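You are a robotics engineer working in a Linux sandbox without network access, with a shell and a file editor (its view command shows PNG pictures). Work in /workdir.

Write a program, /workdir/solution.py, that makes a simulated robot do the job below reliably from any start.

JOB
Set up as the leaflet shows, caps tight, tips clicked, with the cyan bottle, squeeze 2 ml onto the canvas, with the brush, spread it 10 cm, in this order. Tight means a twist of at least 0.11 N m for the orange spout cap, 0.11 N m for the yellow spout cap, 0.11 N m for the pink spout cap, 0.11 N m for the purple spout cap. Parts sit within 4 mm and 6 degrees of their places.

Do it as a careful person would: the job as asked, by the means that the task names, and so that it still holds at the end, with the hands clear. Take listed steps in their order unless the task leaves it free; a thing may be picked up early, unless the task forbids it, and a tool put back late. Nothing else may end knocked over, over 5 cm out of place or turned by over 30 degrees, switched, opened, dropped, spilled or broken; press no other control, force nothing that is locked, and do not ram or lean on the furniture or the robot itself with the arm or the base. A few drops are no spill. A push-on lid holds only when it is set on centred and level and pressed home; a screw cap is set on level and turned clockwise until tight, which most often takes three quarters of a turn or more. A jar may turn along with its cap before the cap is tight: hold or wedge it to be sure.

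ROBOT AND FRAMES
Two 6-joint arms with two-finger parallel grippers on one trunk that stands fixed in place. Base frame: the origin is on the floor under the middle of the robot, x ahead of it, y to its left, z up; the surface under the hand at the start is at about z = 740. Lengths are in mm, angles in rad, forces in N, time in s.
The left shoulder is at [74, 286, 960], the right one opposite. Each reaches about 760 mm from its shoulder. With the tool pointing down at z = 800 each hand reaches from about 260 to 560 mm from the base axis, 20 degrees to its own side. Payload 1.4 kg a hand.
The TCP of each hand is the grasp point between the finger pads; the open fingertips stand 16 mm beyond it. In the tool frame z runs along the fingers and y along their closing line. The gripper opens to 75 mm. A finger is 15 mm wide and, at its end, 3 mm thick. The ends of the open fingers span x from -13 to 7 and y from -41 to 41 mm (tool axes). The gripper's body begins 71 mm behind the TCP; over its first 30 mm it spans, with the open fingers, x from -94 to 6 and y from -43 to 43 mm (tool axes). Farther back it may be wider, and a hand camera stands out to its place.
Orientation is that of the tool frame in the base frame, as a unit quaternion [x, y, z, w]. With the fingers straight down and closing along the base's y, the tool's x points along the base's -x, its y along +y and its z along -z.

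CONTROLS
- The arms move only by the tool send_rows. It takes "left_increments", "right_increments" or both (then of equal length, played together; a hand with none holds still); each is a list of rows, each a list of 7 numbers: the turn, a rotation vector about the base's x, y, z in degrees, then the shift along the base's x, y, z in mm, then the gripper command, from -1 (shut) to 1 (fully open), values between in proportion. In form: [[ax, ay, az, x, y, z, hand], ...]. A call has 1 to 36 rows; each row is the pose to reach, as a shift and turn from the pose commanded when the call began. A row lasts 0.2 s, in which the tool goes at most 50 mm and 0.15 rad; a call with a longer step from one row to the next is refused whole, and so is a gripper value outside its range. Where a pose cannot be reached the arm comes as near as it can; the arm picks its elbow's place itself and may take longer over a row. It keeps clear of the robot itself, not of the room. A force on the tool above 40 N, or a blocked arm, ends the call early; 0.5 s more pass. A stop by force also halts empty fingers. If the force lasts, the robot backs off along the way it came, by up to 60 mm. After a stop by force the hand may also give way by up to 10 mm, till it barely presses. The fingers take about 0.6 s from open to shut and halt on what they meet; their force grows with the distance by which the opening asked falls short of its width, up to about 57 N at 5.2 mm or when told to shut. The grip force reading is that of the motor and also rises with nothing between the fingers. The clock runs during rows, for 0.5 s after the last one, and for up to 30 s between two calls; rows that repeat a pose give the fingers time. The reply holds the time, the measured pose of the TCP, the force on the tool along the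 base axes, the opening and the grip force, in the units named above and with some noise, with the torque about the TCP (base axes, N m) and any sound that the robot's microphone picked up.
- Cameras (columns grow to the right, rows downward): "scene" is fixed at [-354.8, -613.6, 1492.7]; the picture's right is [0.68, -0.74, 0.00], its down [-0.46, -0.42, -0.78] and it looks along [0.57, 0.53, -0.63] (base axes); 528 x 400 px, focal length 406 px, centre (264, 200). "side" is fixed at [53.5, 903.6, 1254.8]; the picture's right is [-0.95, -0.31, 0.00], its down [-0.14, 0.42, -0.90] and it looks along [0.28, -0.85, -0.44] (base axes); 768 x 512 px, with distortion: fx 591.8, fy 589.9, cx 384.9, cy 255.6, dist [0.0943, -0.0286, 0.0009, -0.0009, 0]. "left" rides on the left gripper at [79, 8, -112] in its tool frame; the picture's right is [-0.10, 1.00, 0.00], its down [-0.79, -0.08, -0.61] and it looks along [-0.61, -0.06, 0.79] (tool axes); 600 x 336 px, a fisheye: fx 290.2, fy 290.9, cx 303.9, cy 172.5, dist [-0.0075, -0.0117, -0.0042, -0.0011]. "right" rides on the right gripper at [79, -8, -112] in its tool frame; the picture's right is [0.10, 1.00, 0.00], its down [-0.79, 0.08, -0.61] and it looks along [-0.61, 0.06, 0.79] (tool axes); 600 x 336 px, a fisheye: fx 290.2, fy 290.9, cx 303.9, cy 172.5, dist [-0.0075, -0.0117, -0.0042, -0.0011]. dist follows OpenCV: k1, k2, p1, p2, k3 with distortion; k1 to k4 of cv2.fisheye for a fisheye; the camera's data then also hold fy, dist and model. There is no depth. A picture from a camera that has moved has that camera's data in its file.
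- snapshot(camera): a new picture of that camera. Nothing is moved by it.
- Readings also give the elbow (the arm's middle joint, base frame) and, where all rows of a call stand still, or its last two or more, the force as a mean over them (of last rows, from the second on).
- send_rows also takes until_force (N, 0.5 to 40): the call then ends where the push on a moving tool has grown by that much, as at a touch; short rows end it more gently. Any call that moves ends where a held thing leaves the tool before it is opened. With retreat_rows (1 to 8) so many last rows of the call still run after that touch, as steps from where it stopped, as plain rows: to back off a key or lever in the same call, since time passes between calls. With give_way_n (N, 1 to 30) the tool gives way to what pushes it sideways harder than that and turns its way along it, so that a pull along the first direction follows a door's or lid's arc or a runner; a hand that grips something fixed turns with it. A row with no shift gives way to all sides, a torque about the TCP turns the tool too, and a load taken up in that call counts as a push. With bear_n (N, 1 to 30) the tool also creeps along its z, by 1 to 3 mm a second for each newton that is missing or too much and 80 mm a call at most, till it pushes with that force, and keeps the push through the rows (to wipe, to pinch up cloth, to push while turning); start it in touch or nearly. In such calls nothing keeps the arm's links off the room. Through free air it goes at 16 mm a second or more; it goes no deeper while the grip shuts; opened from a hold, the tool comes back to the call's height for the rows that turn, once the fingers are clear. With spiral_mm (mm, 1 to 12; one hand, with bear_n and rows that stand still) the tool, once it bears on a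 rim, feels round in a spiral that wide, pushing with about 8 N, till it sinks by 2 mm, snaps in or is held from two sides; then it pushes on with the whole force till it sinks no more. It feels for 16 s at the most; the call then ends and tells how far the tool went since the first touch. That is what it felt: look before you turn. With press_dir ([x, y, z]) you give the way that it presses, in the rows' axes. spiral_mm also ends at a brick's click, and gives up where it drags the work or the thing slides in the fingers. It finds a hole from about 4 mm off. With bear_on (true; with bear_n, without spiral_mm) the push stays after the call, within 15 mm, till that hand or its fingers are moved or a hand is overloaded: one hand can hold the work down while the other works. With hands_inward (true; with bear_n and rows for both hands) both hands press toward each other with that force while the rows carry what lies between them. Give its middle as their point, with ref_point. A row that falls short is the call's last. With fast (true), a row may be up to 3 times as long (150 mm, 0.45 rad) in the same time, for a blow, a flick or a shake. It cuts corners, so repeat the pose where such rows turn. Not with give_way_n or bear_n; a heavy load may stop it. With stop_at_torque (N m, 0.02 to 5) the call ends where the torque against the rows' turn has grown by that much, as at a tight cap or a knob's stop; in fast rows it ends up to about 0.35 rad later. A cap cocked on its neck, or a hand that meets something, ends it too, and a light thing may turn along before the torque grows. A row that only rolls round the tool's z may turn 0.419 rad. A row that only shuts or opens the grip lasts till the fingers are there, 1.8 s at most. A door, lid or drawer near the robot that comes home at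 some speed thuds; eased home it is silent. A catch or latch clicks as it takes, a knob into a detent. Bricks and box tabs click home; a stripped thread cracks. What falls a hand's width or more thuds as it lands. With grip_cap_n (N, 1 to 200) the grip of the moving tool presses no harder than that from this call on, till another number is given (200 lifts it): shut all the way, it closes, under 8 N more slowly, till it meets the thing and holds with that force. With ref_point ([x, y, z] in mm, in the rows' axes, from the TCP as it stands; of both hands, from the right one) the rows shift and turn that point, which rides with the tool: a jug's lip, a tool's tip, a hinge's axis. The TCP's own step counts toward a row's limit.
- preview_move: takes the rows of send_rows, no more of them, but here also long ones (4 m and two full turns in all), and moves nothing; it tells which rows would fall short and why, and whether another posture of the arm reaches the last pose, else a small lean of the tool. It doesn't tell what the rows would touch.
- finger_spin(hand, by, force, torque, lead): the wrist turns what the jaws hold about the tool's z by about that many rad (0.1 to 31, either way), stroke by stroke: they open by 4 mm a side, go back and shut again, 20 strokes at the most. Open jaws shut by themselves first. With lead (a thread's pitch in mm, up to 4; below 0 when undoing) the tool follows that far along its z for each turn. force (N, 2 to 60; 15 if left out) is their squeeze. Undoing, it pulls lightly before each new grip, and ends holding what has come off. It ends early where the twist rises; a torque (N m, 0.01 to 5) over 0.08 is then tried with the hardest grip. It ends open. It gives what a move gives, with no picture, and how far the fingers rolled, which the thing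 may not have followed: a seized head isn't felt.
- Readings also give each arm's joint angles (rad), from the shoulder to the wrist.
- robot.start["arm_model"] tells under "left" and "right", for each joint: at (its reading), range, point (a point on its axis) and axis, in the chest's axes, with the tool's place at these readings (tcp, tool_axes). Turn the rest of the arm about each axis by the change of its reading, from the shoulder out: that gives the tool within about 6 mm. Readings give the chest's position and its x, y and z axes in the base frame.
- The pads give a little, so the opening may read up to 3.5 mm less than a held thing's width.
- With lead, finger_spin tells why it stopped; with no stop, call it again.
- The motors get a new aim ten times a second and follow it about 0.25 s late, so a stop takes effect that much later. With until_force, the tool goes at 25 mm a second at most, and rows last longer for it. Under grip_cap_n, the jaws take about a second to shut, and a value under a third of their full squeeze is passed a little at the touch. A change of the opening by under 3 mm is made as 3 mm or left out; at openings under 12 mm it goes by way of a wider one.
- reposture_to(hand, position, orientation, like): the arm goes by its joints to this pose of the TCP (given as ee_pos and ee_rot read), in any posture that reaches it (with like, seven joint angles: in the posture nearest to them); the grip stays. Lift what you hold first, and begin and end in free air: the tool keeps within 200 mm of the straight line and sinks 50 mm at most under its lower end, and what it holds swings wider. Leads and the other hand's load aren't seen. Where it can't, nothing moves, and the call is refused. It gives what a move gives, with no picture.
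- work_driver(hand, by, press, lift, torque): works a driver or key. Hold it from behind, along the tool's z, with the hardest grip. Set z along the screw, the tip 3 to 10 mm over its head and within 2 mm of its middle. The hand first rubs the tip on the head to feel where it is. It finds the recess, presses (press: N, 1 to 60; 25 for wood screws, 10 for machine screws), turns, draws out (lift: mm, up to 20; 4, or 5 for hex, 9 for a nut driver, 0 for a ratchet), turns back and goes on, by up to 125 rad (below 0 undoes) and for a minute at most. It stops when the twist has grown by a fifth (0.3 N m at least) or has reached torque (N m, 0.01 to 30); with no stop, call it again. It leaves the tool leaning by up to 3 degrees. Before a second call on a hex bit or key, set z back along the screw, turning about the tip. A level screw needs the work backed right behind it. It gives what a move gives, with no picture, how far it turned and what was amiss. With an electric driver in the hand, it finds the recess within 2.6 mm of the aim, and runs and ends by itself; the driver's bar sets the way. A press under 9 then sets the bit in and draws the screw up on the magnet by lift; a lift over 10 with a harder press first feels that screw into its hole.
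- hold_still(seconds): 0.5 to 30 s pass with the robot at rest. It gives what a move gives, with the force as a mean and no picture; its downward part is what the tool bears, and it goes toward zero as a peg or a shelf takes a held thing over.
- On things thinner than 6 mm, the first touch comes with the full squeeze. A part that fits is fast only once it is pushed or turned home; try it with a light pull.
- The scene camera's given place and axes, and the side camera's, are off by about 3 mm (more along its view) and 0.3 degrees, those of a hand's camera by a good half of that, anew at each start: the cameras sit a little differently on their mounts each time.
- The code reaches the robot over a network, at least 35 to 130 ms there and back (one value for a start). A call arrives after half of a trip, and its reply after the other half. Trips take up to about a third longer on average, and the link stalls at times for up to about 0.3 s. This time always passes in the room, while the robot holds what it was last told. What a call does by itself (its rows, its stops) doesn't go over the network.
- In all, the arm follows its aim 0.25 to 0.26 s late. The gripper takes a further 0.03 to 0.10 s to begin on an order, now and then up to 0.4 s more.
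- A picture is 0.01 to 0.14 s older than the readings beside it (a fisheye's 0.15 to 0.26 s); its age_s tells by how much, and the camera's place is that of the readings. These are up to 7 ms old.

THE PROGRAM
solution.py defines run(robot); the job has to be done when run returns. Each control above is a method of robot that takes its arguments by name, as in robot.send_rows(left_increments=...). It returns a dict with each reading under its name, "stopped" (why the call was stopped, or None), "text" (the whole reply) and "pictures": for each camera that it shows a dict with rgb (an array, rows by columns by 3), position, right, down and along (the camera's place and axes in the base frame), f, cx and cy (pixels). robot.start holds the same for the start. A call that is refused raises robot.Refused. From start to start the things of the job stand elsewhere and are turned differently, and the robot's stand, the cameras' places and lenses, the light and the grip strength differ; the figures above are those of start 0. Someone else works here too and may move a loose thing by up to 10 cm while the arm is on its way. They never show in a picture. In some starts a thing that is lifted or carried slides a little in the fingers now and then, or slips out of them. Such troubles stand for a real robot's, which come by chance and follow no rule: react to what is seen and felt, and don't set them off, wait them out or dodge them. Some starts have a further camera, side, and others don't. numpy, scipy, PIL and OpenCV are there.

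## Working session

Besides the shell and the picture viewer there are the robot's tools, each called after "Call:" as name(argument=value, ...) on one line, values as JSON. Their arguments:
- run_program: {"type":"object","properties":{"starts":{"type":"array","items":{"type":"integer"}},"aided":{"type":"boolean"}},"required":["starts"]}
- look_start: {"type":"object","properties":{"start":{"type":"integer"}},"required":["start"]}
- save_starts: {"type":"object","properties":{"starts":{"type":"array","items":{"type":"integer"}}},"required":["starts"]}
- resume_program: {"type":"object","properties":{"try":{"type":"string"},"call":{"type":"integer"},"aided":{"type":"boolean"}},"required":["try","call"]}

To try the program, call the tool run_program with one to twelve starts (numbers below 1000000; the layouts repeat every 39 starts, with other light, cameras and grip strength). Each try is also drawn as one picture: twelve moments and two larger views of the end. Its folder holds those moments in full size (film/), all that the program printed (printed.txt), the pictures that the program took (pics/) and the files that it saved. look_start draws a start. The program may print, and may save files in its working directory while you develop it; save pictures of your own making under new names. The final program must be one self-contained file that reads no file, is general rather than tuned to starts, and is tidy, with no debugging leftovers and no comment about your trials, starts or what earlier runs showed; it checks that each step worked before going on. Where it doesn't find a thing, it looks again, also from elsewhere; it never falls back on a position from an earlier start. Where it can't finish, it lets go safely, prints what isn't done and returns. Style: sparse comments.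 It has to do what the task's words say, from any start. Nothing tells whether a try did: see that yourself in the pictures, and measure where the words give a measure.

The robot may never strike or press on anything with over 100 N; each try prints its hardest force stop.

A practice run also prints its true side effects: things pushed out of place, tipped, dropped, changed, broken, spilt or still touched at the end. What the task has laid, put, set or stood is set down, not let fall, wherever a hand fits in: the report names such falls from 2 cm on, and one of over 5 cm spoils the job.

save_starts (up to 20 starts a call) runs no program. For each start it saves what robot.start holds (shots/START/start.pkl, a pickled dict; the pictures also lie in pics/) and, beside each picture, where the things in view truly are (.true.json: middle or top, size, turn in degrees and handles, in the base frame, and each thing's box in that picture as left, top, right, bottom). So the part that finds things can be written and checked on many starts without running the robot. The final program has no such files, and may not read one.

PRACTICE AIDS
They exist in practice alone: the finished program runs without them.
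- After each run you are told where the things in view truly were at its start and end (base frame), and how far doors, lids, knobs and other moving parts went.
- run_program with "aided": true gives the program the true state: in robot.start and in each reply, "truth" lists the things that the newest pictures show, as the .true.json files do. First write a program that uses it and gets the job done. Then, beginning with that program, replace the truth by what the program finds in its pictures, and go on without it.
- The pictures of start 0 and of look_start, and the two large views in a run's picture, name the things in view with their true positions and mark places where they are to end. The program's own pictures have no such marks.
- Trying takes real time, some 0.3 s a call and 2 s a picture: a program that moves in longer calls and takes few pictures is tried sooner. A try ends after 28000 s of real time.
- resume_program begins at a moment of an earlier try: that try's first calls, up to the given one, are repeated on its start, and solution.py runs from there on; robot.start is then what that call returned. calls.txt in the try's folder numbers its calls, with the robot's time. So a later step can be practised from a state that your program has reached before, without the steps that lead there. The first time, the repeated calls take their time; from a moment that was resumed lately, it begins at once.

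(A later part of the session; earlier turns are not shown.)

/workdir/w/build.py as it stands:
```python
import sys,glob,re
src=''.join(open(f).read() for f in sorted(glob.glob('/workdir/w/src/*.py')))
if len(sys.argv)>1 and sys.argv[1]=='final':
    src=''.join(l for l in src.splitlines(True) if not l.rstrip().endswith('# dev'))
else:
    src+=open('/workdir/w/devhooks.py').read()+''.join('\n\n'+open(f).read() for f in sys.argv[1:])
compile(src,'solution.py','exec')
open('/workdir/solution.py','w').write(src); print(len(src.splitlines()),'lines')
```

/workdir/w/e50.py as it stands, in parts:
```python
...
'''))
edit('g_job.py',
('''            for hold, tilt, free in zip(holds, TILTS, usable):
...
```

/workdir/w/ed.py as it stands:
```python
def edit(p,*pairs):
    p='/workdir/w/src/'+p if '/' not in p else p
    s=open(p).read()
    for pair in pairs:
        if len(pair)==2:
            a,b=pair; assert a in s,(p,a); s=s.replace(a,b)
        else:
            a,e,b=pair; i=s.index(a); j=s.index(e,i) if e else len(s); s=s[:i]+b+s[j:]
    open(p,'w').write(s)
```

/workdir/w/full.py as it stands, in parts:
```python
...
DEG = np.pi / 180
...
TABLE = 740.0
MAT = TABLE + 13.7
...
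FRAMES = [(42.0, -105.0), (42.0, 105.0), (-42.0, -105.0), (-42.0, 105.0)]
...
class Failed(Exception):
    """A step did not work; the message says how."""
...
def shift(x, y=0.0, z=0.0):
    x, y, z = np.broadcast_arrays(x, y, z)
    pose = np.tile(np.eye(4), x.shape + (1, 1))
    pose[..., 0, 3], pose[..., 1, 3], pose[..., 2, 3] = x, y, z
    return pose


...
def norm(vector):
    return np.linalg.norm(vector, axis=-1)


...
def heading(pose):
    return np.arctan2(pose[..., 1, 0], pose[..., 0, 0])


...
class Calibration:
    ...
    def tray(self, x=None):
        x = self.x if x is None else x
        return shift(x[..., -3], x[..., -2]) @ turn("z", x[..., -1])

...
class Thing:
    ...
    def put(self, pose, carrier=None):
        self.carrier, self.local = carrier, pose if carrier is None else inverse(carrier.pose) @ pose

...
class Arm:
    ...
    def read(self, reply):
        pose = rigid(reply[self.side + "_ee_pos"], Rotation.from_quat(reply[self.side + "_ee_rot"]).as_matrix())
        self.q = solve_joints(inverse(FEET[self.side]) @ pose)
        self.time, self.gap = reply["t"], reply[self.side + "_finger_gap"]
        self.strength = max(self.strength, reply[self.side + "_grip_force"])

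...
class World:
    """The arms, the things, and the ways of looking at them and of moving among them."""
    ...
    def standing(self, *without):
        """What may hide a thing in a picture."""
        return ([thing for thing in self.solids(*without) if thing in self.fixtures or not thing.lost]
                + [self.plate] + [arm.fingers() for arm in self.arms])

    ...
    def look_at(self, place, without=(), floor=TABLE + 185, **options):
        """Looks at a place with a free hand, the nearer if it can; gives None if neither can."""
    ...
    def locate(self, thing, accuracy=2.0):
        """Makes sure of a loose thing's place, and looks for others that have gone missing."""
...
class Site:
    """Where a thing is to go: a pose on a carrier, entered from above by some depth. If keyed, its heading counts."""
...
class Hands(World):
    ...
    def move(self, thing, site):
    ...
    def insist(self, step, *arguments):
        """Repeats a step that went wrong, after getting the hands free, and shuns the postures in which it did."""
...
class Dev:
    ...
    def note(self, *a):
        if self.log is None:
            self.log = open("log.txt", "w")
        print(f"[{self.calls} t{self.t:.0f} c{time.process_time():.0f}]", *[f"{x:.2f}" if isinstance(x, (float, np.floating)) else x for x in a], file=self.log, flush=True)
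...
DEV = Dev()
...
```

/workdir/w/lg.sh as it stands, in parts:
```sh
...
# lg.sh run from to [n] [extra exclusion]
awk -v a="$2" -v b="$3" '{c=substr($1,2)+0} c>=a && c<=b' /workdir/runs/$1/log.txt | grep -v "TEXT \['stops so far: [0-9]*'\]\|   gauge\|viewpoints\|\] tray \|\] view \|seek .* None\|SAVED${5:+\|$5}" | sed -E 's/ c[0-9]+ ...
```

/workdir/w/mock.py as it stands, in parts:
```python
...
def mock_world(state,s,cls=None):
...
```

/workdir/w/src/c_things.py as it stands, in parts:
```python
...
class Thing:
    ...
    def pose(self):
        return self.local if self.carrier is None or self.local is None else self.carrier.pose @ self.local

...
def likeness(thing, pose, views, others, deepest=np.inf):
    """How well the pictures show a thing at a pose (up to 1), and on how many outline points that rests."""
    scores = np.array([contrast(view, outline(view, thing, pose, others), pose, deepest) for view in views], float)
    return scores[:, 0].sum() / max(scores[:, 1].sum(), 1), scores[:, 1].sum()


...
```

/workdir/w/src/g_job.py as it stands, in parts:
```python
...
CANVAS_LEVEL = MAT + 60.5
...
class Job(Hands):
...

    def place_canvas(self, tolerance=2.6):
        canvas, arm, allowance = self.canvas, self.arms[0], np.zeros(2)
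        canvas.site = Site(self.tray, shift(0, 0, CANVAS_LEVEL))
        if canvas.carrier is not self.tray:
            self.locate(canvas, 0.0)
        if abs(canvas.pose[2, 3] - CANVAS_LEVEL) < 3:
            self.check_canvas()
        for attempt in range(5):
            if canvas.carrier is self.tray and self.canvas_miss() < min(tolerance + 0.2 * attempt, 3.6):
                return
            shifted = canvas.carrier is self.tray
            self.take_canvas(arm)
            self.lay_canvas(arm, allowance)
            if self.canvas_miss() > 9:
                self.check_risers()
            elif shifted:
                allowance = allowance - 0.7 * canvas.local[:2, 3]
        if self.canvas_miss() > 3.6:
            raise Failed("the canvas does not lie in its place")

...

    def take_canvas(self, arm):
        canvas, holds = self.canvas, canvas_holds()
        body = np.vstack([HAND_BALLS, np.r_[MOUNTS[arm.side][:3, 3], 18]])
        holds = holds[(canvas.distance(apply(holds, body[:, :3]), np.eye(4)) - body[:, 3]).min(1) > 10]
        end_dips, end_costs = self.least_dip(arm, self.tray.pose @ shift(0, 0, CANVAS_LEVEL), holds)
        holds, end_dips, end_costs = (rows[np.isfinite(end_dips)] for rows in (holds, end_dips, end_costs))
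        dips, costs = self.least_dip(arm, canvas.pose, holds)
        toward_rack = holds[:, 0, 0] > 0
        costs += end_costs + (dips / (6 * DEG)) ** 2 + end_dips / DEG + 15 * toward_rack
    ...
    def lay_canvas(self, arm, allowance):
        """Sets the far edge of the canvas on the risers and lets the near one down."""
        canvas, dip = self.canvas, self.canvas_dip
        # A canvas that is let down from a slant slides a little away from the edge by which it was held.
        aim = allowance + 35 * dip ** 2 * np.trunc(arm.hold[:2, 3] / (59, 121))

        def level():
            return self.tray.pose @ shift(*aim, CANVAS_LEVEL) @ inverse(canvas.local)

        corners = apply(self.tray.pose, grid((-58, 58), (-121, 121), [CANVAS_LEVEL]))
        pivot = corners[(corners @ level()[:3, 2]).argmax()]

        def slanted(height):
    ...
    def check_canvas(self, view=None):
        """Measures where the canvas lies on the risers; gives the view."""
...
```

View /tmp/m.png

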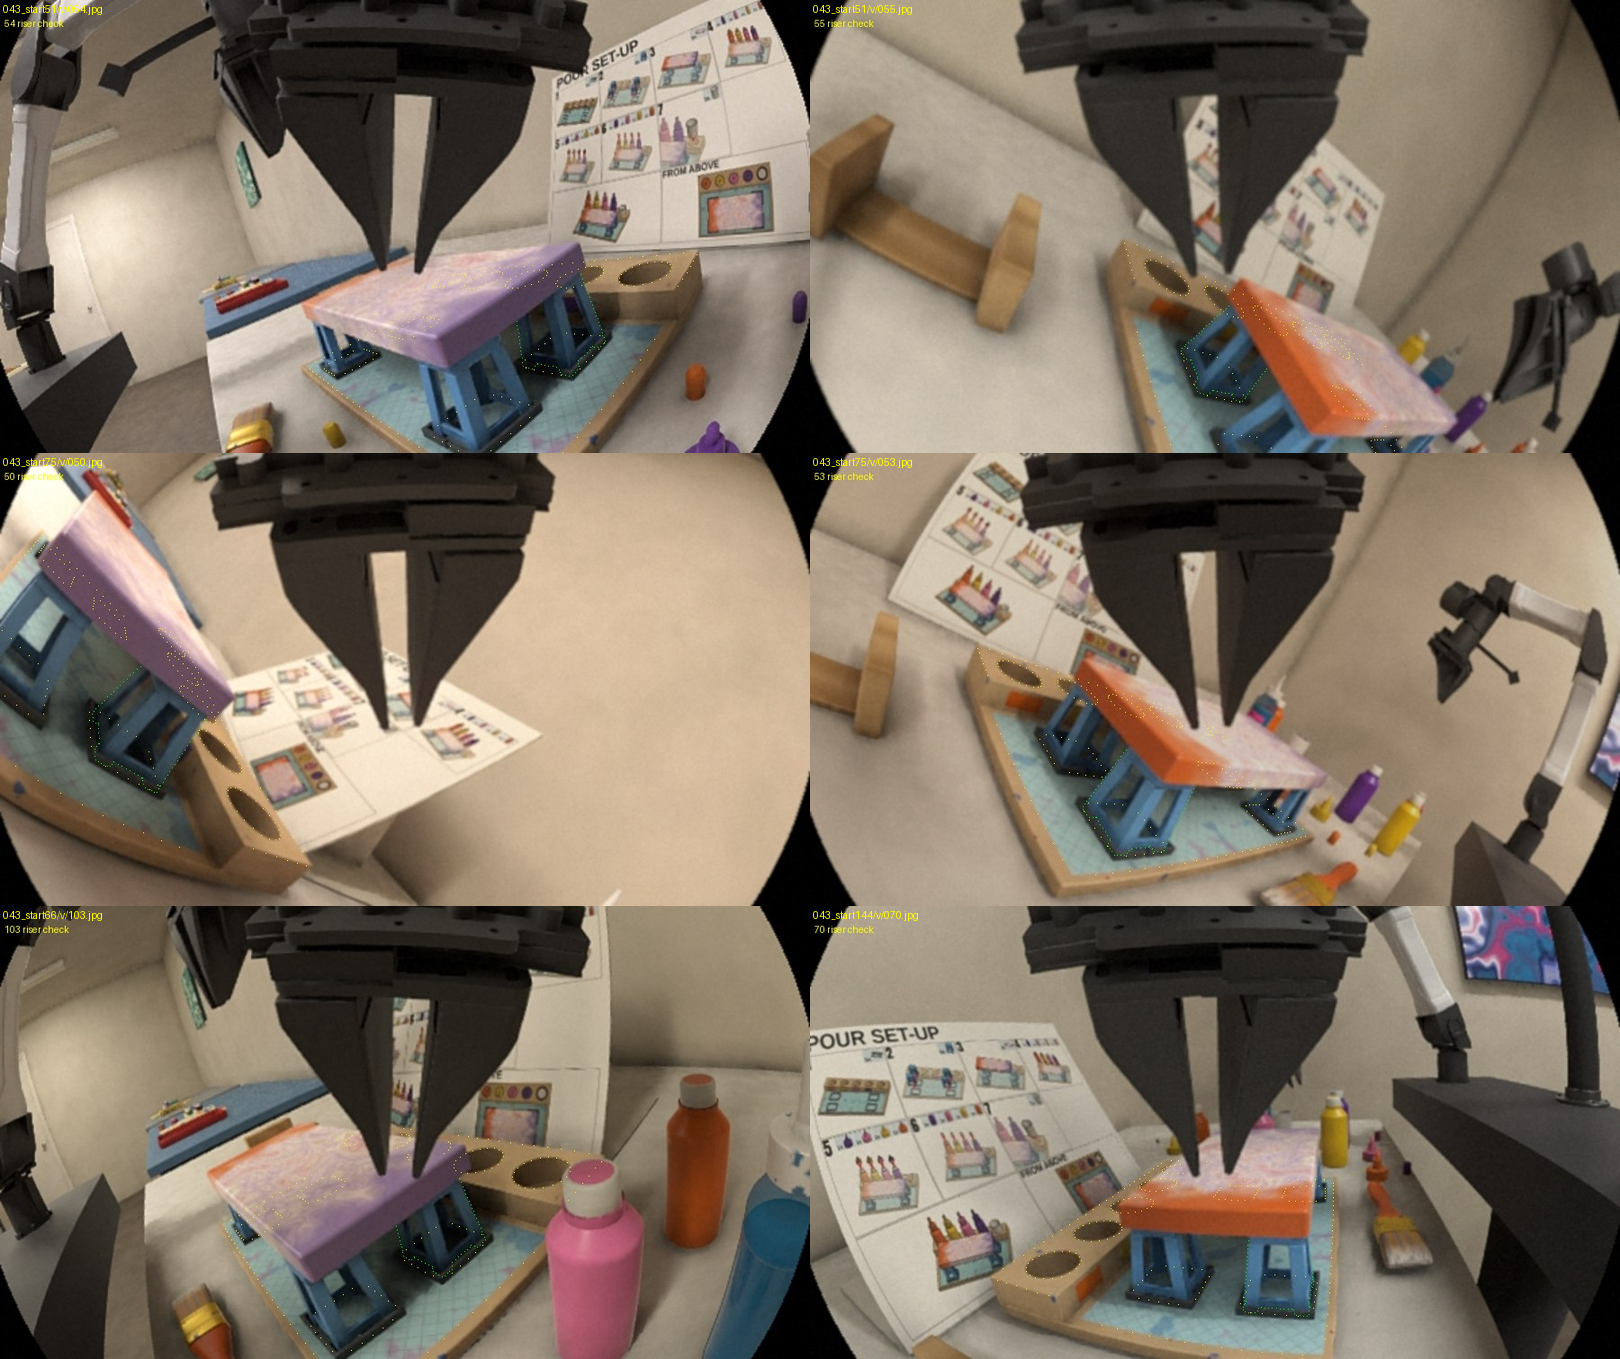

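```bash
cd /workdir/runs; awk '/STEP riser 4/{p=1} /STEP canvas/{p=0} p' 043_start66/log.txt | grep -E "plan|entered|measured|lined|view |refit|down|PLACED|at grasp|gauge riser" | sed -E 's/np.float64//g; s/(\.[0-9]{2})[0-9]+/\1/g; s/ +/ /g' | cut -c1-120 | sed -n '1,42p'; echo ...;  awk '/does not go/{p=1} /STEP canvas/{p=0} p' 043_start66/log.txt | grep -E "plan|entered|measured|lined|refit|down|PLACED|at grasp" | sed -E 's/np.float64//g; s/(\.[0-9]{2})[0-9]+/\1/g; s/ +/ /g' | cut -c1-120; cat 04[01]_*/log.txt 043*/log.txt 03[5-7]*/log.txt | awk '/plan /{r=($0~/plan riser/)} r&&/entered/{n[$5]++} END{for(k in n)print k,n[k]}' | sort -n | tr '\n' ';'
```

```text
[115 t263 c63] plan riser 0.29 left direct 8.00
[118 t272 c63] view 48 left - tray [365.91 97.32 0.1 ]
[118 t272 c64] refit riser 0.90 97.00 [-0.15 -0.73 -0.02 0. -0.01 0. ] [0.76 0.77]
[118 t272 c64] refit purple tip 0.22 11.00 [-3.33 -0.83 0.01 0. 0. 0. ] [1.51 3.09]
[120 t278 c64] at grasp [-0.14 -0.05 -0.25] [217.17 247.55 740.08]
[125 t289 c64] view 49 right placed tray [366.07 97.49 0.08]
[126 t289 c64] view 50 left placed tray [366.09 97.45 0.08]
[126 t289 c64] gauge riser [ 1.1 0.12 -0.54 0.11 0.25 0. ]
[126 t289 c64] measured riser ((0.76), (134.0)) [325.64 202.67 782.99] lean 0.25 
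[128 t294 c65] view 51 right placed tray [366.12 97.43 0.07]
[129 t294 c65] view 52 left placed tray [366.09 97.44 0.08]
[129 t294 c65] gauge riser [ 0.99 0.04 -0.61 -0.01 0.15 -0.07]
[129 t294 c65] measured riser ((0.69), (147.0)) [321.27 200.53 766.27] lean 4.97 
[129 t294 c65] lined up [-0.43 0.69 -0.18]
[130 t301 c65] entered 0 [ 0.11 -0.65 5.47]
[133 t306 c65] view 53 right placed tray [366.12 97.44 0.08]
[134 t306 c65] view 54 left placed tray [366.11 97.46 0.08]
[134 t306 c66] gauge riser [ 0.85 -0.12 -0.28 -0.16 0.32 -0.04]
[134 t306 c66] measured riser ((0.67), (148.0)) [321.23 204.9 767.11] lean 5.06 
[134 t306 c66] lined up [-0.15 0.17 0.65]
[135 t314 c66] entered 1 [-0.06 -0.05 5.67]
[137 t315 c66] view 55 right placed tray [366.13 97.47 0.08]
[138 t315 c66] view 56 left placed tray [366.17 97.53 0.08]
[138 t315 c66] gauge riser [ 1.06 0.06 -0.54 -0.07 0.28 0.03]
[138 t315 c67] measured riser ((0.65), (146.0)) [320.9 203.52 763.16] lean 0.59 
[140 t320 c67] view 57 right placed tray [366.17 97.54 0.08]
[141 t320 c67] view 58 left placed tray [366.14 97.5 0.08]
[141 t320 c67] gauge riser [-0.02 0.15 0.22 0.05 0.05 0.01]
[141 t320 c67] measured riser ((0.67), (147.0)) [322.06 200.78 766.64] lean 4.90 
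[141 t320 c67] lined up [0.35 0.71 0.2 ]
[142 t327 c67] entered 2 [-0.04 -0.69 5.58]
[145 t333 c67] view 59 right placed tray [366.16 97.5 0.07]
[146 t333 c67] view 60 left placed tray [366.12 97.47 0.07]
[146 t333 c68] gauge riser [-0.23 -0.1 0.28 -0.12 0.21 -0. ]
[146 t333 c68] measured riser ((0.69), (148.0)) [320.83 205.02 766.39] lean 5.11 
[146 t333 c68] lined up [-0.43 0.35 -0.07]
[147 t340 c68] entered 3 [-1. -0.9 5.43]
[149 t342 c68] view 61 right placed tray [366.13 97.47 0.07]
[150 t342 c68] view 62 left placed tray [366.18 97.49 0.07]
[150 t342 c69] gauge riser [ 0.02 0.11 0.14 -0.06 -0.07 -0.06]
[150 t342 c69] measured riser ((0.64), (146.0)) [321.75 202.97 763.29] lean 0.44 
[152 t346 c69] view 63 right placed tray [366.18 97.5 0.07]
...
[179 t407 c74] measured riser ((0.85), (69.0)) [216.57 247.45 764.69] lean 0.22 
[181 t413 c74] down [ 2.25 -1.1 -1.57 -0.12 -0.15 0.27]
[187 t422 c75] refit purple tip 0.76 27.00 [-0.07 -0.03 0. 0. 0. -0. ] [0.52 0.58]
[189 t425 c75] refit riser 0.92 81.00 [-2.6 0.5 0.03 0.03 -0.02 -0.53] [0.44 0.44]
[189 t425 c75] plan riser 0.57 left direct 8.00
[192 t431 c75] refit riser 0.90 98.00 [ 0.32 0.07 -0.05 -0. -0.02 -0.07] [0.77 0.78]
[192 t431 c75] refit purple tip 0.38 14.00 [-1.77 -0.15 0. -0. 0. 0. ] [1.46 2.61]
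[194 t438 c75] at grasp [ 0.56 0.31 -0.33] [217.31 246.89 740.06]
[200 t448 c76] measured riser ((0.81), (134.0)) [322.77 201.54 782.11] lean 1.12 
[203 t454 c77] measured riser ((0.79), (121.0)) [321.2 204.73 766.19] lean 5.13 
[203 t454 c77] lined up [-0.07 0.1 -0.28]
[204 t461 c77] entered 0 [1.7 0.53 4.43]
[208 t466 c78] measured riser ((0.81), (119.0)) [325.04 205.01 765.93] lean 4.81 
[208 t466 c78] lined up [-0.67 0.49 -0.5 ]
[209 t473 c78] entered 1 [ 0.32 -0.07 -0.82]
[210 t475 c78] down [ 0.64 -0.78 -1.12 0.01 -0.16 0.11]
[214 t477 c78] PLACED riser 0.78 172.00 [-0.59 -0.6 -0.11] 0.69 
0 236;1 30;2 8;3 2;4 1;5 1;6 1;7 1;
```

```bash
cd /workdir/w; cat > /tmp/e2.py <<'E'
import sys; sys.path.insert(0,'/workdir/w')
from ed import edit
s=open('/workdir/w/src/g_job.py').read()
a=s.index('    def place_canvas'); b=s.index('    def take_canvas')
new='''    def place_canvas(self, tolerance=2.2):
        canvas, arm, allowance = self.canvas, self.arms[0], np.zeros(2)
        canvas.site = Site(self.tray, shift(0, 0, CANVAS_LEVEL))
        if canvas.carrier is not self.tray:
            self.locate(canvas, 0.0)
        if abs(canvas.pose[2, 3] - CANVAS_LEVEL) < 3:
            self.check_canvas()
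        for attempt in range(5):
            laid = canvas.carrier is self.tray
            if laid and self.canvas_miss() < min(tolerance + 0.3 * attempt, 3.6):
                return
            if laid and self.canvas_miss() > 12:
                self.check_risers()
            self.take_canvas(arm)
            self.lay_canvas(arm, allowance)
            if laid and self.canvas_miss() < 8:
                allowance = allowance - 0.7 * canvas.local[:2, 3]
        if self.canvas_miss() > 3.6:
            raise Failed("the canvas does not lie in its place")

    def canvas_miss(self):
        return max(norm(self.canvas.local[:2, 3]), abs(heading(self.canvas.local)) / (1.4 * DEG))

    def check_risers(self):
        """Looks under the canvas, which may have tipped a riser if it was dragged. In its shade they show but faintly."""
        for riser in self.risers:
            foot = riser.pose[:3, 3] + (0, 0, 20)
            view = self.look_at(foot, (riser,), TABLE + 130, across=foot + (0, 0, 100))
            if view is not None and view.placed:
                score, count = likeness(riser, riser.pose, [view], self.standing(riser))
                DEV.note("RISER CHECK", riser.local[:2, 3], view.arm.side, score, count)  # dev
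                if count >= 30 and score < 0.12:
                    raise Failed("a riser has been tipped out of its frame")

'''
open('/workdir/w/src/g_job.py','w').write(s[:a]+new+s[b:])
edit('g_job.py',('35 * dip ** 2','30 * dip ** 2'))
E
python /tmp/e2.py; grep -n "def contrast" -A22 src/c_things.py; sed -n '/def find(/,/^def [a-z_]*(/p' src/c_things.py | head -50
```

```text
182:def contrast(view, stretches, poses, deepest=np.inf):
183-    """The summed step of paint across an outline at each pose, and the number of its points."""
184-    total, count = np.zeros(poses.shape[:-2]), 0
185-    for paint, points, normals, depth in stretches:
186-        depth = min(depth, deepest)
187-        pairs = view.project(apply(poses, np.vstack([points - normals * depth, points + normals * depth * 0.8])))
188-        inner, outer = np.split(view.sample(view.layer(paint), pairs), 2, -1)
189-        steps = np.minimum(np.abs(inner - outer), 1) if paint == "plain" else inner - outer
190-        total, count = total + steps.sum(-1), count + len(points)
191-    return total, count
192-
193-
194-def likeness(thing, pose, views, others, deepest=np.inf):
195-    """How well the pictures show a thing at a pose (up to 1), and on how many outline points that rests."""
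196-    scores = np.array([contrast(view, outline(view, thing, pose, others), pose, deepest) for view in views], float)
197-    return scores[:, 0].sum() / max(scores[:, 1].sum(), 1), scores[:, 1].sum()
198-
199-
200-def thing_edges(view, thing, pose, others, reach):
201-    found = []
202-    for paint, points, normals, _ in outline(view, thing, pose, others):
203-        pixels = view.project(apply(pose, points))
204-        outward = view.project(apply(pose, points + normals)) - pixels
def find(thing, views, rests, others, allowed):
    """The best sighting of a thing, as (likeness, pose, covariance); None if there is none."""
    best, tried, steps = None, [], grid(*[np.linspace(-1, 1, 15)] * 2)
    for view in views:
        for place, guesses, radius in candidates(thing, view, rests, others):
            if not allowed(place) or any(norm(place[:2] - old) < 0.5 * thing.radius for old in tried):
                continue
            options = []
            for pose in guesses:
                poses = shift(*(steps * radius).T) @ pose
                total, count = contrast(view, outline(view, thing, pose, others, 5.0), poses)
                options.append((total.max() / (count + 3), poses[total.argmax()]))
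            score, pose = max(options, key=lambda option: option[0])
            if score < 0.25:
                continue
            doubt = spread((10, 10, 0.3), (0.05, 0.05, 20 if len(guesses) > 1 else 0.01))
            if place[2] not in (TABLE, thing.level):
                doubt = doubt + spread((0, 0, 2.5), (2.5, 2.5, 0))
            pose = fit_thing(thing, pose, doubt, [view], others, reaches=(8, 4))[0]
            pose, covariance = fit_thing(thing, pose, doubt, views, others)
            score, count = likeness(thing, pose, views, others)
            if len(rests) > 1:
                fine = likeness(thing, pose, views, others, 2.5)[0]
                plain, weight = likeness(thing.bare(), pose, views, others, 1.5)
                score = np.average([score, fine, plain], weights=(30, 30, min(weight, 30)))
            elif score > 0.3:
                tried.append(pose[:2, 3])
            score *= count / (count + 5)
            DEV.note("   find", thing.name, place, lean(pose) / DEG, score, count) if len(rests) > 1 else None  # dev
            if allowed(np.r_[apply(pose, thing.middle)[0, :2], place[2]]) and (best is None or score > best[0]):
                best = score, pose, covariance
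    return best


# The leaflet's pictures: place along its foot and up its face, half width and half height.
PRINTS = np.array([(150, 216, 40, 22), (50, 216, 40, 22), (-50, 218, 40, 24), (-150, 213, 32, 27), (152, 125, 32, 27),
                   (52, 125, 32, 27), (105, 44, 46, 34), (-98, 42, 52, 38), (105, 283, 100, 10)], float)


def find_leaflet(views, tray):
```

```bash
cd /workdir/w; cat > /tmp/e3.py <<'E'
import sys; sys.path.insert(0,'/workdir/w')
from ed import edit
edit('g_job.py',
('''            if laid and self.canvas_miss() > 12:
                self.check_risers()
''','''            if canvas.home is not None and (not laid or self.canvas_miss() > 12):
                self.check_risers()
'''),
('''        """Looks under the canvas, which may have tipped a riser if it was dragged. In its shade they show but faintly."""
        for riser in self.risers:
            foot = riser.pose[:3, 3] + (0, 0, 20)
            view = self.look_at(foot, (riser,), TABLE + 130, across=foot + (0, 0, 100))
            if view is not None and view.placed:
                score, count = likeness(riser, riser.pose, [view], self.standing(riser))
                DEV.note("RISER CHECK", riser.local[:2, 3], view.arm.side, score, count)  # dev
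                if count >= 30 and score < 0.12:
                    raise Failed("a riser has been tipped out of its frame")
''','''        """Puts back a riser that a dragged or fallen canvas has tipped out. In its shade they show but faintly."""
        for riser in self.risers:
            foot = riser.site.pose[:3, 3] + (0, 0, 20)
            view = self.look_at(foot, (riser,), TABLE + 130, across=foot + (0, 0, 100))
            if view is not None and view.placed and riser.carrier is self.tray:
                score, count = likeness(riser, riser.pose, [view], self.standing(riser))
                DEV.note("RISER CHECK", riser.local[:2, 3], view.arm.side, score, count)  # dev
                if count >= 30 and score < 0.12:
                    riser.put(riser.pose)
                    riser.lost = True
            if riser.carrier is not self.tray:
                self.move(riser, riser.site)
'''))
E
python /tmp/e3.py; cat t20.py
```

```text
from mock import *
run=sys.argv[1]; s=int(run.split('start')[1])
w,m=mock_world(f'/workdir/runs/{run}/state_survey.pkl',s%39)
def ch(arm,cap): return cap.local[2,3]
w.cap_height=ch
full.paint_patch=lambda view,surface,halves,place,hiders: (lambda c:c[norm(c[:,:2])<14]+np.r_[place[:2],0])(grid(np.arange(-15,15,.5),np.arange(-15,15,.5),[1]))
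def timed(f,*a):
    t,c,n=m.t,time.process_time(),m.n; f(*a); print(f.__name__,a,'sim %.0f cpu %.1f pics %d'%(m.t-t,time.process_time()-c,m.n-n),flush=True)
for k in range(4): timed(w.place_riser,k)
timed(w.place_canvas)
for f in (w.place_bottle,w.screw,w.fit_tip):
    for k in range(4): timed(f,k)
timed(w.place_cup); timed(w.squeeze_paint); timed(w.find_paint); timed(w.spread_paint); print(m.t,m.n,time.process_time())
```

```bash
cd /workdir/runs; cat 02[5-9]_*/log.txt 03*/log.txt 04*/log.txt | grep TROUBLE | sed -E "s/.*TROUBLE //; s/Failed\(?'?//; s/'\)//; s/(orange|yellow|pink|purple) //; s/^ +//" | sort | uniq -c | sort -rn | head -30; cd ../w; cat mock.py | head -70
```

```text
     25 a place is out of reach
     20 the paint is not spread far enough
     20 the cap cannot be reached
     17 the tip cannot be reached
     14 the riser does not sit in its place
     14 no free way for the arm
     13 something is in the hand's way
     12 the tip has been moved
     10 the cyan bottle slipped from the fingers
     10 the brush was not found
      9 the cyan bottle cannot be reached
      9 the bottle slipped from the fingers
      9 the bottle cannot be reached
      8 the riser has been moved
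      8 the fingers missed the tip
      8 the cyan bottle cannot be brought to its place
      6 ValueError matmul: Input operand 0 does not have enough dimensions (has 0, gufunc core with signature (n?,k),(k,m?)->(n?,m?) requires 1)
      5 the tip does not go into its place
      5 the riser was not found
      5 the riser slipped from the fingers
      5 the cap slipped from the fingers
      4 the tip was not found
      4 the tip slipped from the fingers
      4 the riser cannot be reached
      4 the fingers missed the bottle
      4 the cyan bottle has been moved
      3 the drip cup slipped from the fingers
      3 the drip cup has been moved
      3 the drip cup cannot be reached
      3 the cap has been moved
import sys
extra=sys.argv[1:]
from dev import *
import full
class Mock:
    class Refused(Exception): pass
    def __init__(self,start):
        self.start=start; self.t=0; self.w=None; self.n=0
        self.pose={s:rigid(start[s+'_ee_pos'],Rotation.from_quat(start[s+'_ee_rot']).as_matrix()) for s in FEET}; self.gap={s:75. for s in FEET}
    def reply(self):
        r=dict(t=self.t,stopped=None,text='heard: snap',pictures={})
        for a in self.w.arms:
            s=a.side; P=FEET[s]@links(a.goal)[-1]
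            r.update({s+'_ee_pos':P[:3,3],s+'_ee_rot':Rotation.from_matrix(P[:3,:3]).as_quat(),s+'_finger_gap':self.gap[s],s+'_grip_force':0,s+'_ft_force':[0,0,0],s+'_wrist_torque':[0,0,0]})
        return r
    def send_rows(self,**kw):
        for a in self.w.arms:
            rows=kw.get(a.side+'_increments')
            if rows:
                R=np.array(rows); assert len(R)<=36 and np.abs(R[:,6]).max()<=1 and np.isfinite(R).all()
                P=nudged(np.eye(4),np.vstack([np.zeros(6),np.c_[R[:,3:6],R[:,:3]*DEG]])); d=difference(P[1:],P[:-1])
                assert norm(d[:,:3]).max()<=50 and norm(d[:,3:]).max()<=0.15,(norm(d[:,:3]).max(),norm(d[:,3:]).max())
                self.t+=0.2*len(R)+0.65; g=(R[-1,6]+1)*37.5
                near=[t for t in self.w.things if t.local is not None and t.distance(a.pose[None,:3,3]+8*a.pose[:3,2])[0]<4]
                if near: g=max(g,GRIPS[min(near,key=lambda t:t.distance(a.pose[None,:3,3]+8*a.pose[:3,2])[0]).kind][0]-1)
                self.gap[a.side]=g
        return self.reply()
    def hold_still(self,seconds): self.t+=seconds; return self.reply()
    def snapshot(self,camera):
        r=self.reply(); p=dict(self.start['pictures'][camera]); self.n+=1
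        if camera in FEET:
            a=self.w.arms[camera=='right']; C=FEET[camera]@links(a.q)[-1]@MOUNTS[camera]
            p.update(position=C[:3,3],right=C[:3,0],down=C[:3,1],along=C[:3,2])
        p['rgb']=np.full_like(p['rgb'],128); r['pictures']={camera:p}; return r
def mock_world(state,s,cls=None):
    os.makedirs('/tmp/mock',exist_ok=True); m=Mock(load(s)); w=thaw(state,m); w.__class__=cls or Painter; m.w=w; os.chdir('/tmp/mock')
    c=w.calibration
    if len(c.x)==57:
        n=Calibration(); keep=np.r_[0:21,24:30,30:51,54:63]; n.x[[21,22,23,51,52,53]]=0; n.x[keep]=c.x; n.covariance[np.ix_(keep,keep)]=c.covariance; c.x,c.covariance=n.x,n.covariance
    w.deepest=getattr(w,'deepest',155)
    for t in w.things:
        n=Thing(t.name,t.kind,t.paint); keep={k:getattr(t,k) for k in('carrier','local','doubt','lost')}; t.__dict__.update(n.__dict__); t.__dict__.update(keep)
    for a in w.arms: a.held_gap=0
    DEV.both=DEV.torque=DEV.patch=lambda *a:None
    full.track=lambda t,d,v,o:(t.pose,d*0.01); full.World.place_view=lambda self,v:False; full.likeness=lambda *a:(0.9,50); DEV.draw=lambda *a,**k:None; DEV.save=lambda *a:None
    return w,m
```

```bash
cd /workdir/runs; grep -l "TROUBLE.*canvas" */log.txt | tr '\n' ' '; grep -h "TROUBLE.*canvas" */log.txt | sed -E "s/.*TROUBLE //" | sort | uniq -c; cd ../w; cat > t112.py <<'E'
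from mock import *
w,m=mock_world('/workdir/runs/043_start144/state_canvas.pkl',27)
for r,k in zip(w.risers,range(4)): r.site=Site(w.tray,shift(*FRAMES[k],MAT),5.0); r.home=r.pose
w.canvas.home=w.canvas.pose
w.canvas.local=shift(3,25,0)@w.canvas.local
w.insist(w.place_canvas); print('dragged ->',w.canvas.local[:3,3],m.t,m.n)
w.canvas.put(w.tray.pose@shift(81.6,335.1,790))
calls=[0]
def fake(t,*a):
    if t is w.risers[3] and t.carrier is w.tray and not calls[0]: calls[0]=1; return (0.0,50)
    return (0.9,50)
full.likeness=fake
def hunt(self,t,looks=30): t.put(w.tray.pose@shift(-130,215,TABLE)); t.lost=False; return True
full.World.hunt=hunt
w.insist(w.place_canvas); print('fallen ->',w.canvas.local[:3,3],w.risers[3].local[:3,3],m.t,m.n)
E
python t112.py 2>&1 | tail -5; grep -E "TROUBLE|RISER|PLACED" /tmp/mock/log.txt | cut -c1-120
```

```text
024_start36/log.txt 025_start14/log.txt 034_start43/log.txt 037_start72/log.txt       3 Failed no paint is seen on the canvas
      1 Failed the canvas is not on the risers
      1 the canvas was not found
      3 the fingers missed the canvas
dragged -> [  0.    0.  814.2] 63.50000000000001 13
fallen -> [  0.    0.  814.2] [-42.25 105.45 753.7 ] 126.79999999999998 26
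[161 t12 c2] PLACED canvas [ 4.36 24.56  0.    0.    0.    0.7 ]  [366.91  96.29]
[161 t64 c4] PLACED canvas [ 0.  0.  0.  0.  0. -0.]  [366.91  96.29]
[161 t127 c6] PLACED canvas [ 0.  0.  0.  0.  0. -0.]  [366.91  96.29]
```

```bash
cd /workdir/w; sed -i 's/^def hunt(self/_look=full.World.look\ndef look(self,arm):\n    v=_look(self,arm); v.placed=True; return v\nfull.World.look=look\ndef hunt(self/' t112.py; python t112.py 2>&1 | tail -3; grep -E "TROUBLE|RISER|PLACED" /tmp/mock/log.txt | cut -c1-120; cat y5.py; python build.py y5.py
```

```text
dragged -> [  0.    0.  814.2] 63.50000000000001 13
fallen -> [  0.    0.  814.2] [-42.  105.  753.7] 160.19999999999996 33
[161 t12 c2] PLACED canvas [ 4.36 24.56  0.    0.    0.    0.7 ]  [366.91  96.29]
[161 t64 c3] PLACED canvas [ 0.  0.  0.  0.  0. -0.]  [366.91  96.29]
[161 t71 c4] RISER CHECK [  43.48 -104.65] right 0.90 50
[161 t75 c4] RISER CHECK [ 43.17 104.35] left 0.90 50
[161 t78 c4] RISER CHECK [ -41.67 -104.84] right 0.90 50
[161 t80 c4] RISER CHECK [-42.25 105.45] left 0.00 50
[161 t112 c5] PLACED riser 0.90 50 [0. 0. 0.] 0.00 
[161 t160 c7] PLACED canvas [ 0.  0.  0.  0.  0. -0.]  [366.91  96.29]
def dose_test(w, arm):
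    cyan = w.cyan
    spots = grid((-28, 22), (-90, -30, 30, 90), [17.6])
    wanted = [(50, 0.0), (30, 0.0), (15, 0.0), (30, 0.75), (50, 0.6), (0, 0.0), (40, 0.0), (60, 0.0)]
    free = list(range(len(spots)))
    for dip, closing in wanted:
        best = (np.inf,)
        for i in free:
            place = apply(w.canvas.pose, spots[i])[0]
            azimuth, spin = grid(np.arange(0, 360, 15), np.arange(0, 360, 10)).T * DEG
            poses = shift(*place + (0, 0, 32 + 0.5 * max(30 - dip, 0))) @ turn("z", azimuth) @ turn("y", np.pi / 2 + dip * DEG) @ turn("z", spin) @ NOZZLE
            tools = poses @ inverse(cyan.local)
            cost = w.rate_way(arm, np.array([tools, poses @ DRAWN_BACK @ inverse(cyan.local)]), 45, (cyan,), True) + 200 * (np.abs(tools[:, 2, 1]) - closing) ** 2
            if cost.min() < best[0]: best = cost.min(), i, poses[cost.argmin()]
        if best[0] > 25:
            DEV.note("DOSETEST none", dip, closing, best[0]); continue
        _, i, pose = best; free.remove(i); place = apply(w.canvas.pose, spots[i])[0]
        try:
            w.travel(arm, arm.motors(pose @ inverse(cyan.local)))
            w.watch(arm, place, (w.canvas,), False, 22.0)
            for _ in range(2):
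                arm.glide(pose @ inverse(cyan.local)); w.pulse(arm, 12.0); arm.glide(pose @ DRAWN_BACK @ inverse(cyan.local))
                cells = paint_patch(w.look(w.other(arm)), w.canvas.pose @ shift(*spots[i][:2], 17.6), (28, 29), np.zeros(3), [cyan, arm.fingers()])
                DEV.note("DOSETEST dip", dip, "closing", (pose @ inverse(cyan.local))[2, 1], "volume", volume_of(cells), cells.mean(0) if len(cells) else "", "az", np.arctan2(pose[1, 2], pose[0, 2]) / DEG)
        except Failed as e:
            DEV.note("TROUBLE", e)
    w.put_away(arm)
    raise StopIteration


DEV.dose_test = lambda *a: None


def run(robot):
    w = Painter(Counting(robot)); w.survey(); DEV.save(w, "survey")
    if start_number() in DOSERS: DEV.dose_test = dose_test
    for name, *step in w.steps():
        DEV.note("STEP", name)
        if start_number() in DOSERS and name == "spreading it": continue
        try:
            w.insist(*step)
        except Failed as e:
            DEV.note("GAVE UP", name, e); print("GAVE UP", name, e)
            if any(a.held for a in w.arms): break
        except StopIteration:
            pass
        except Exception:
            import traceback; DEV.note("CRASH", traceback.format_exc()); print("CRASH", name)
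            try: w.recover()
            except Exception: break
        DEV.save(w, name.replace(" ", "_"))
    w.withdraw(); DEV.save(w, "end")
    print(f"volume {w.volume:.2f} reach {w.reach:.0f}")


DOSERS = ()
2652 lines
```

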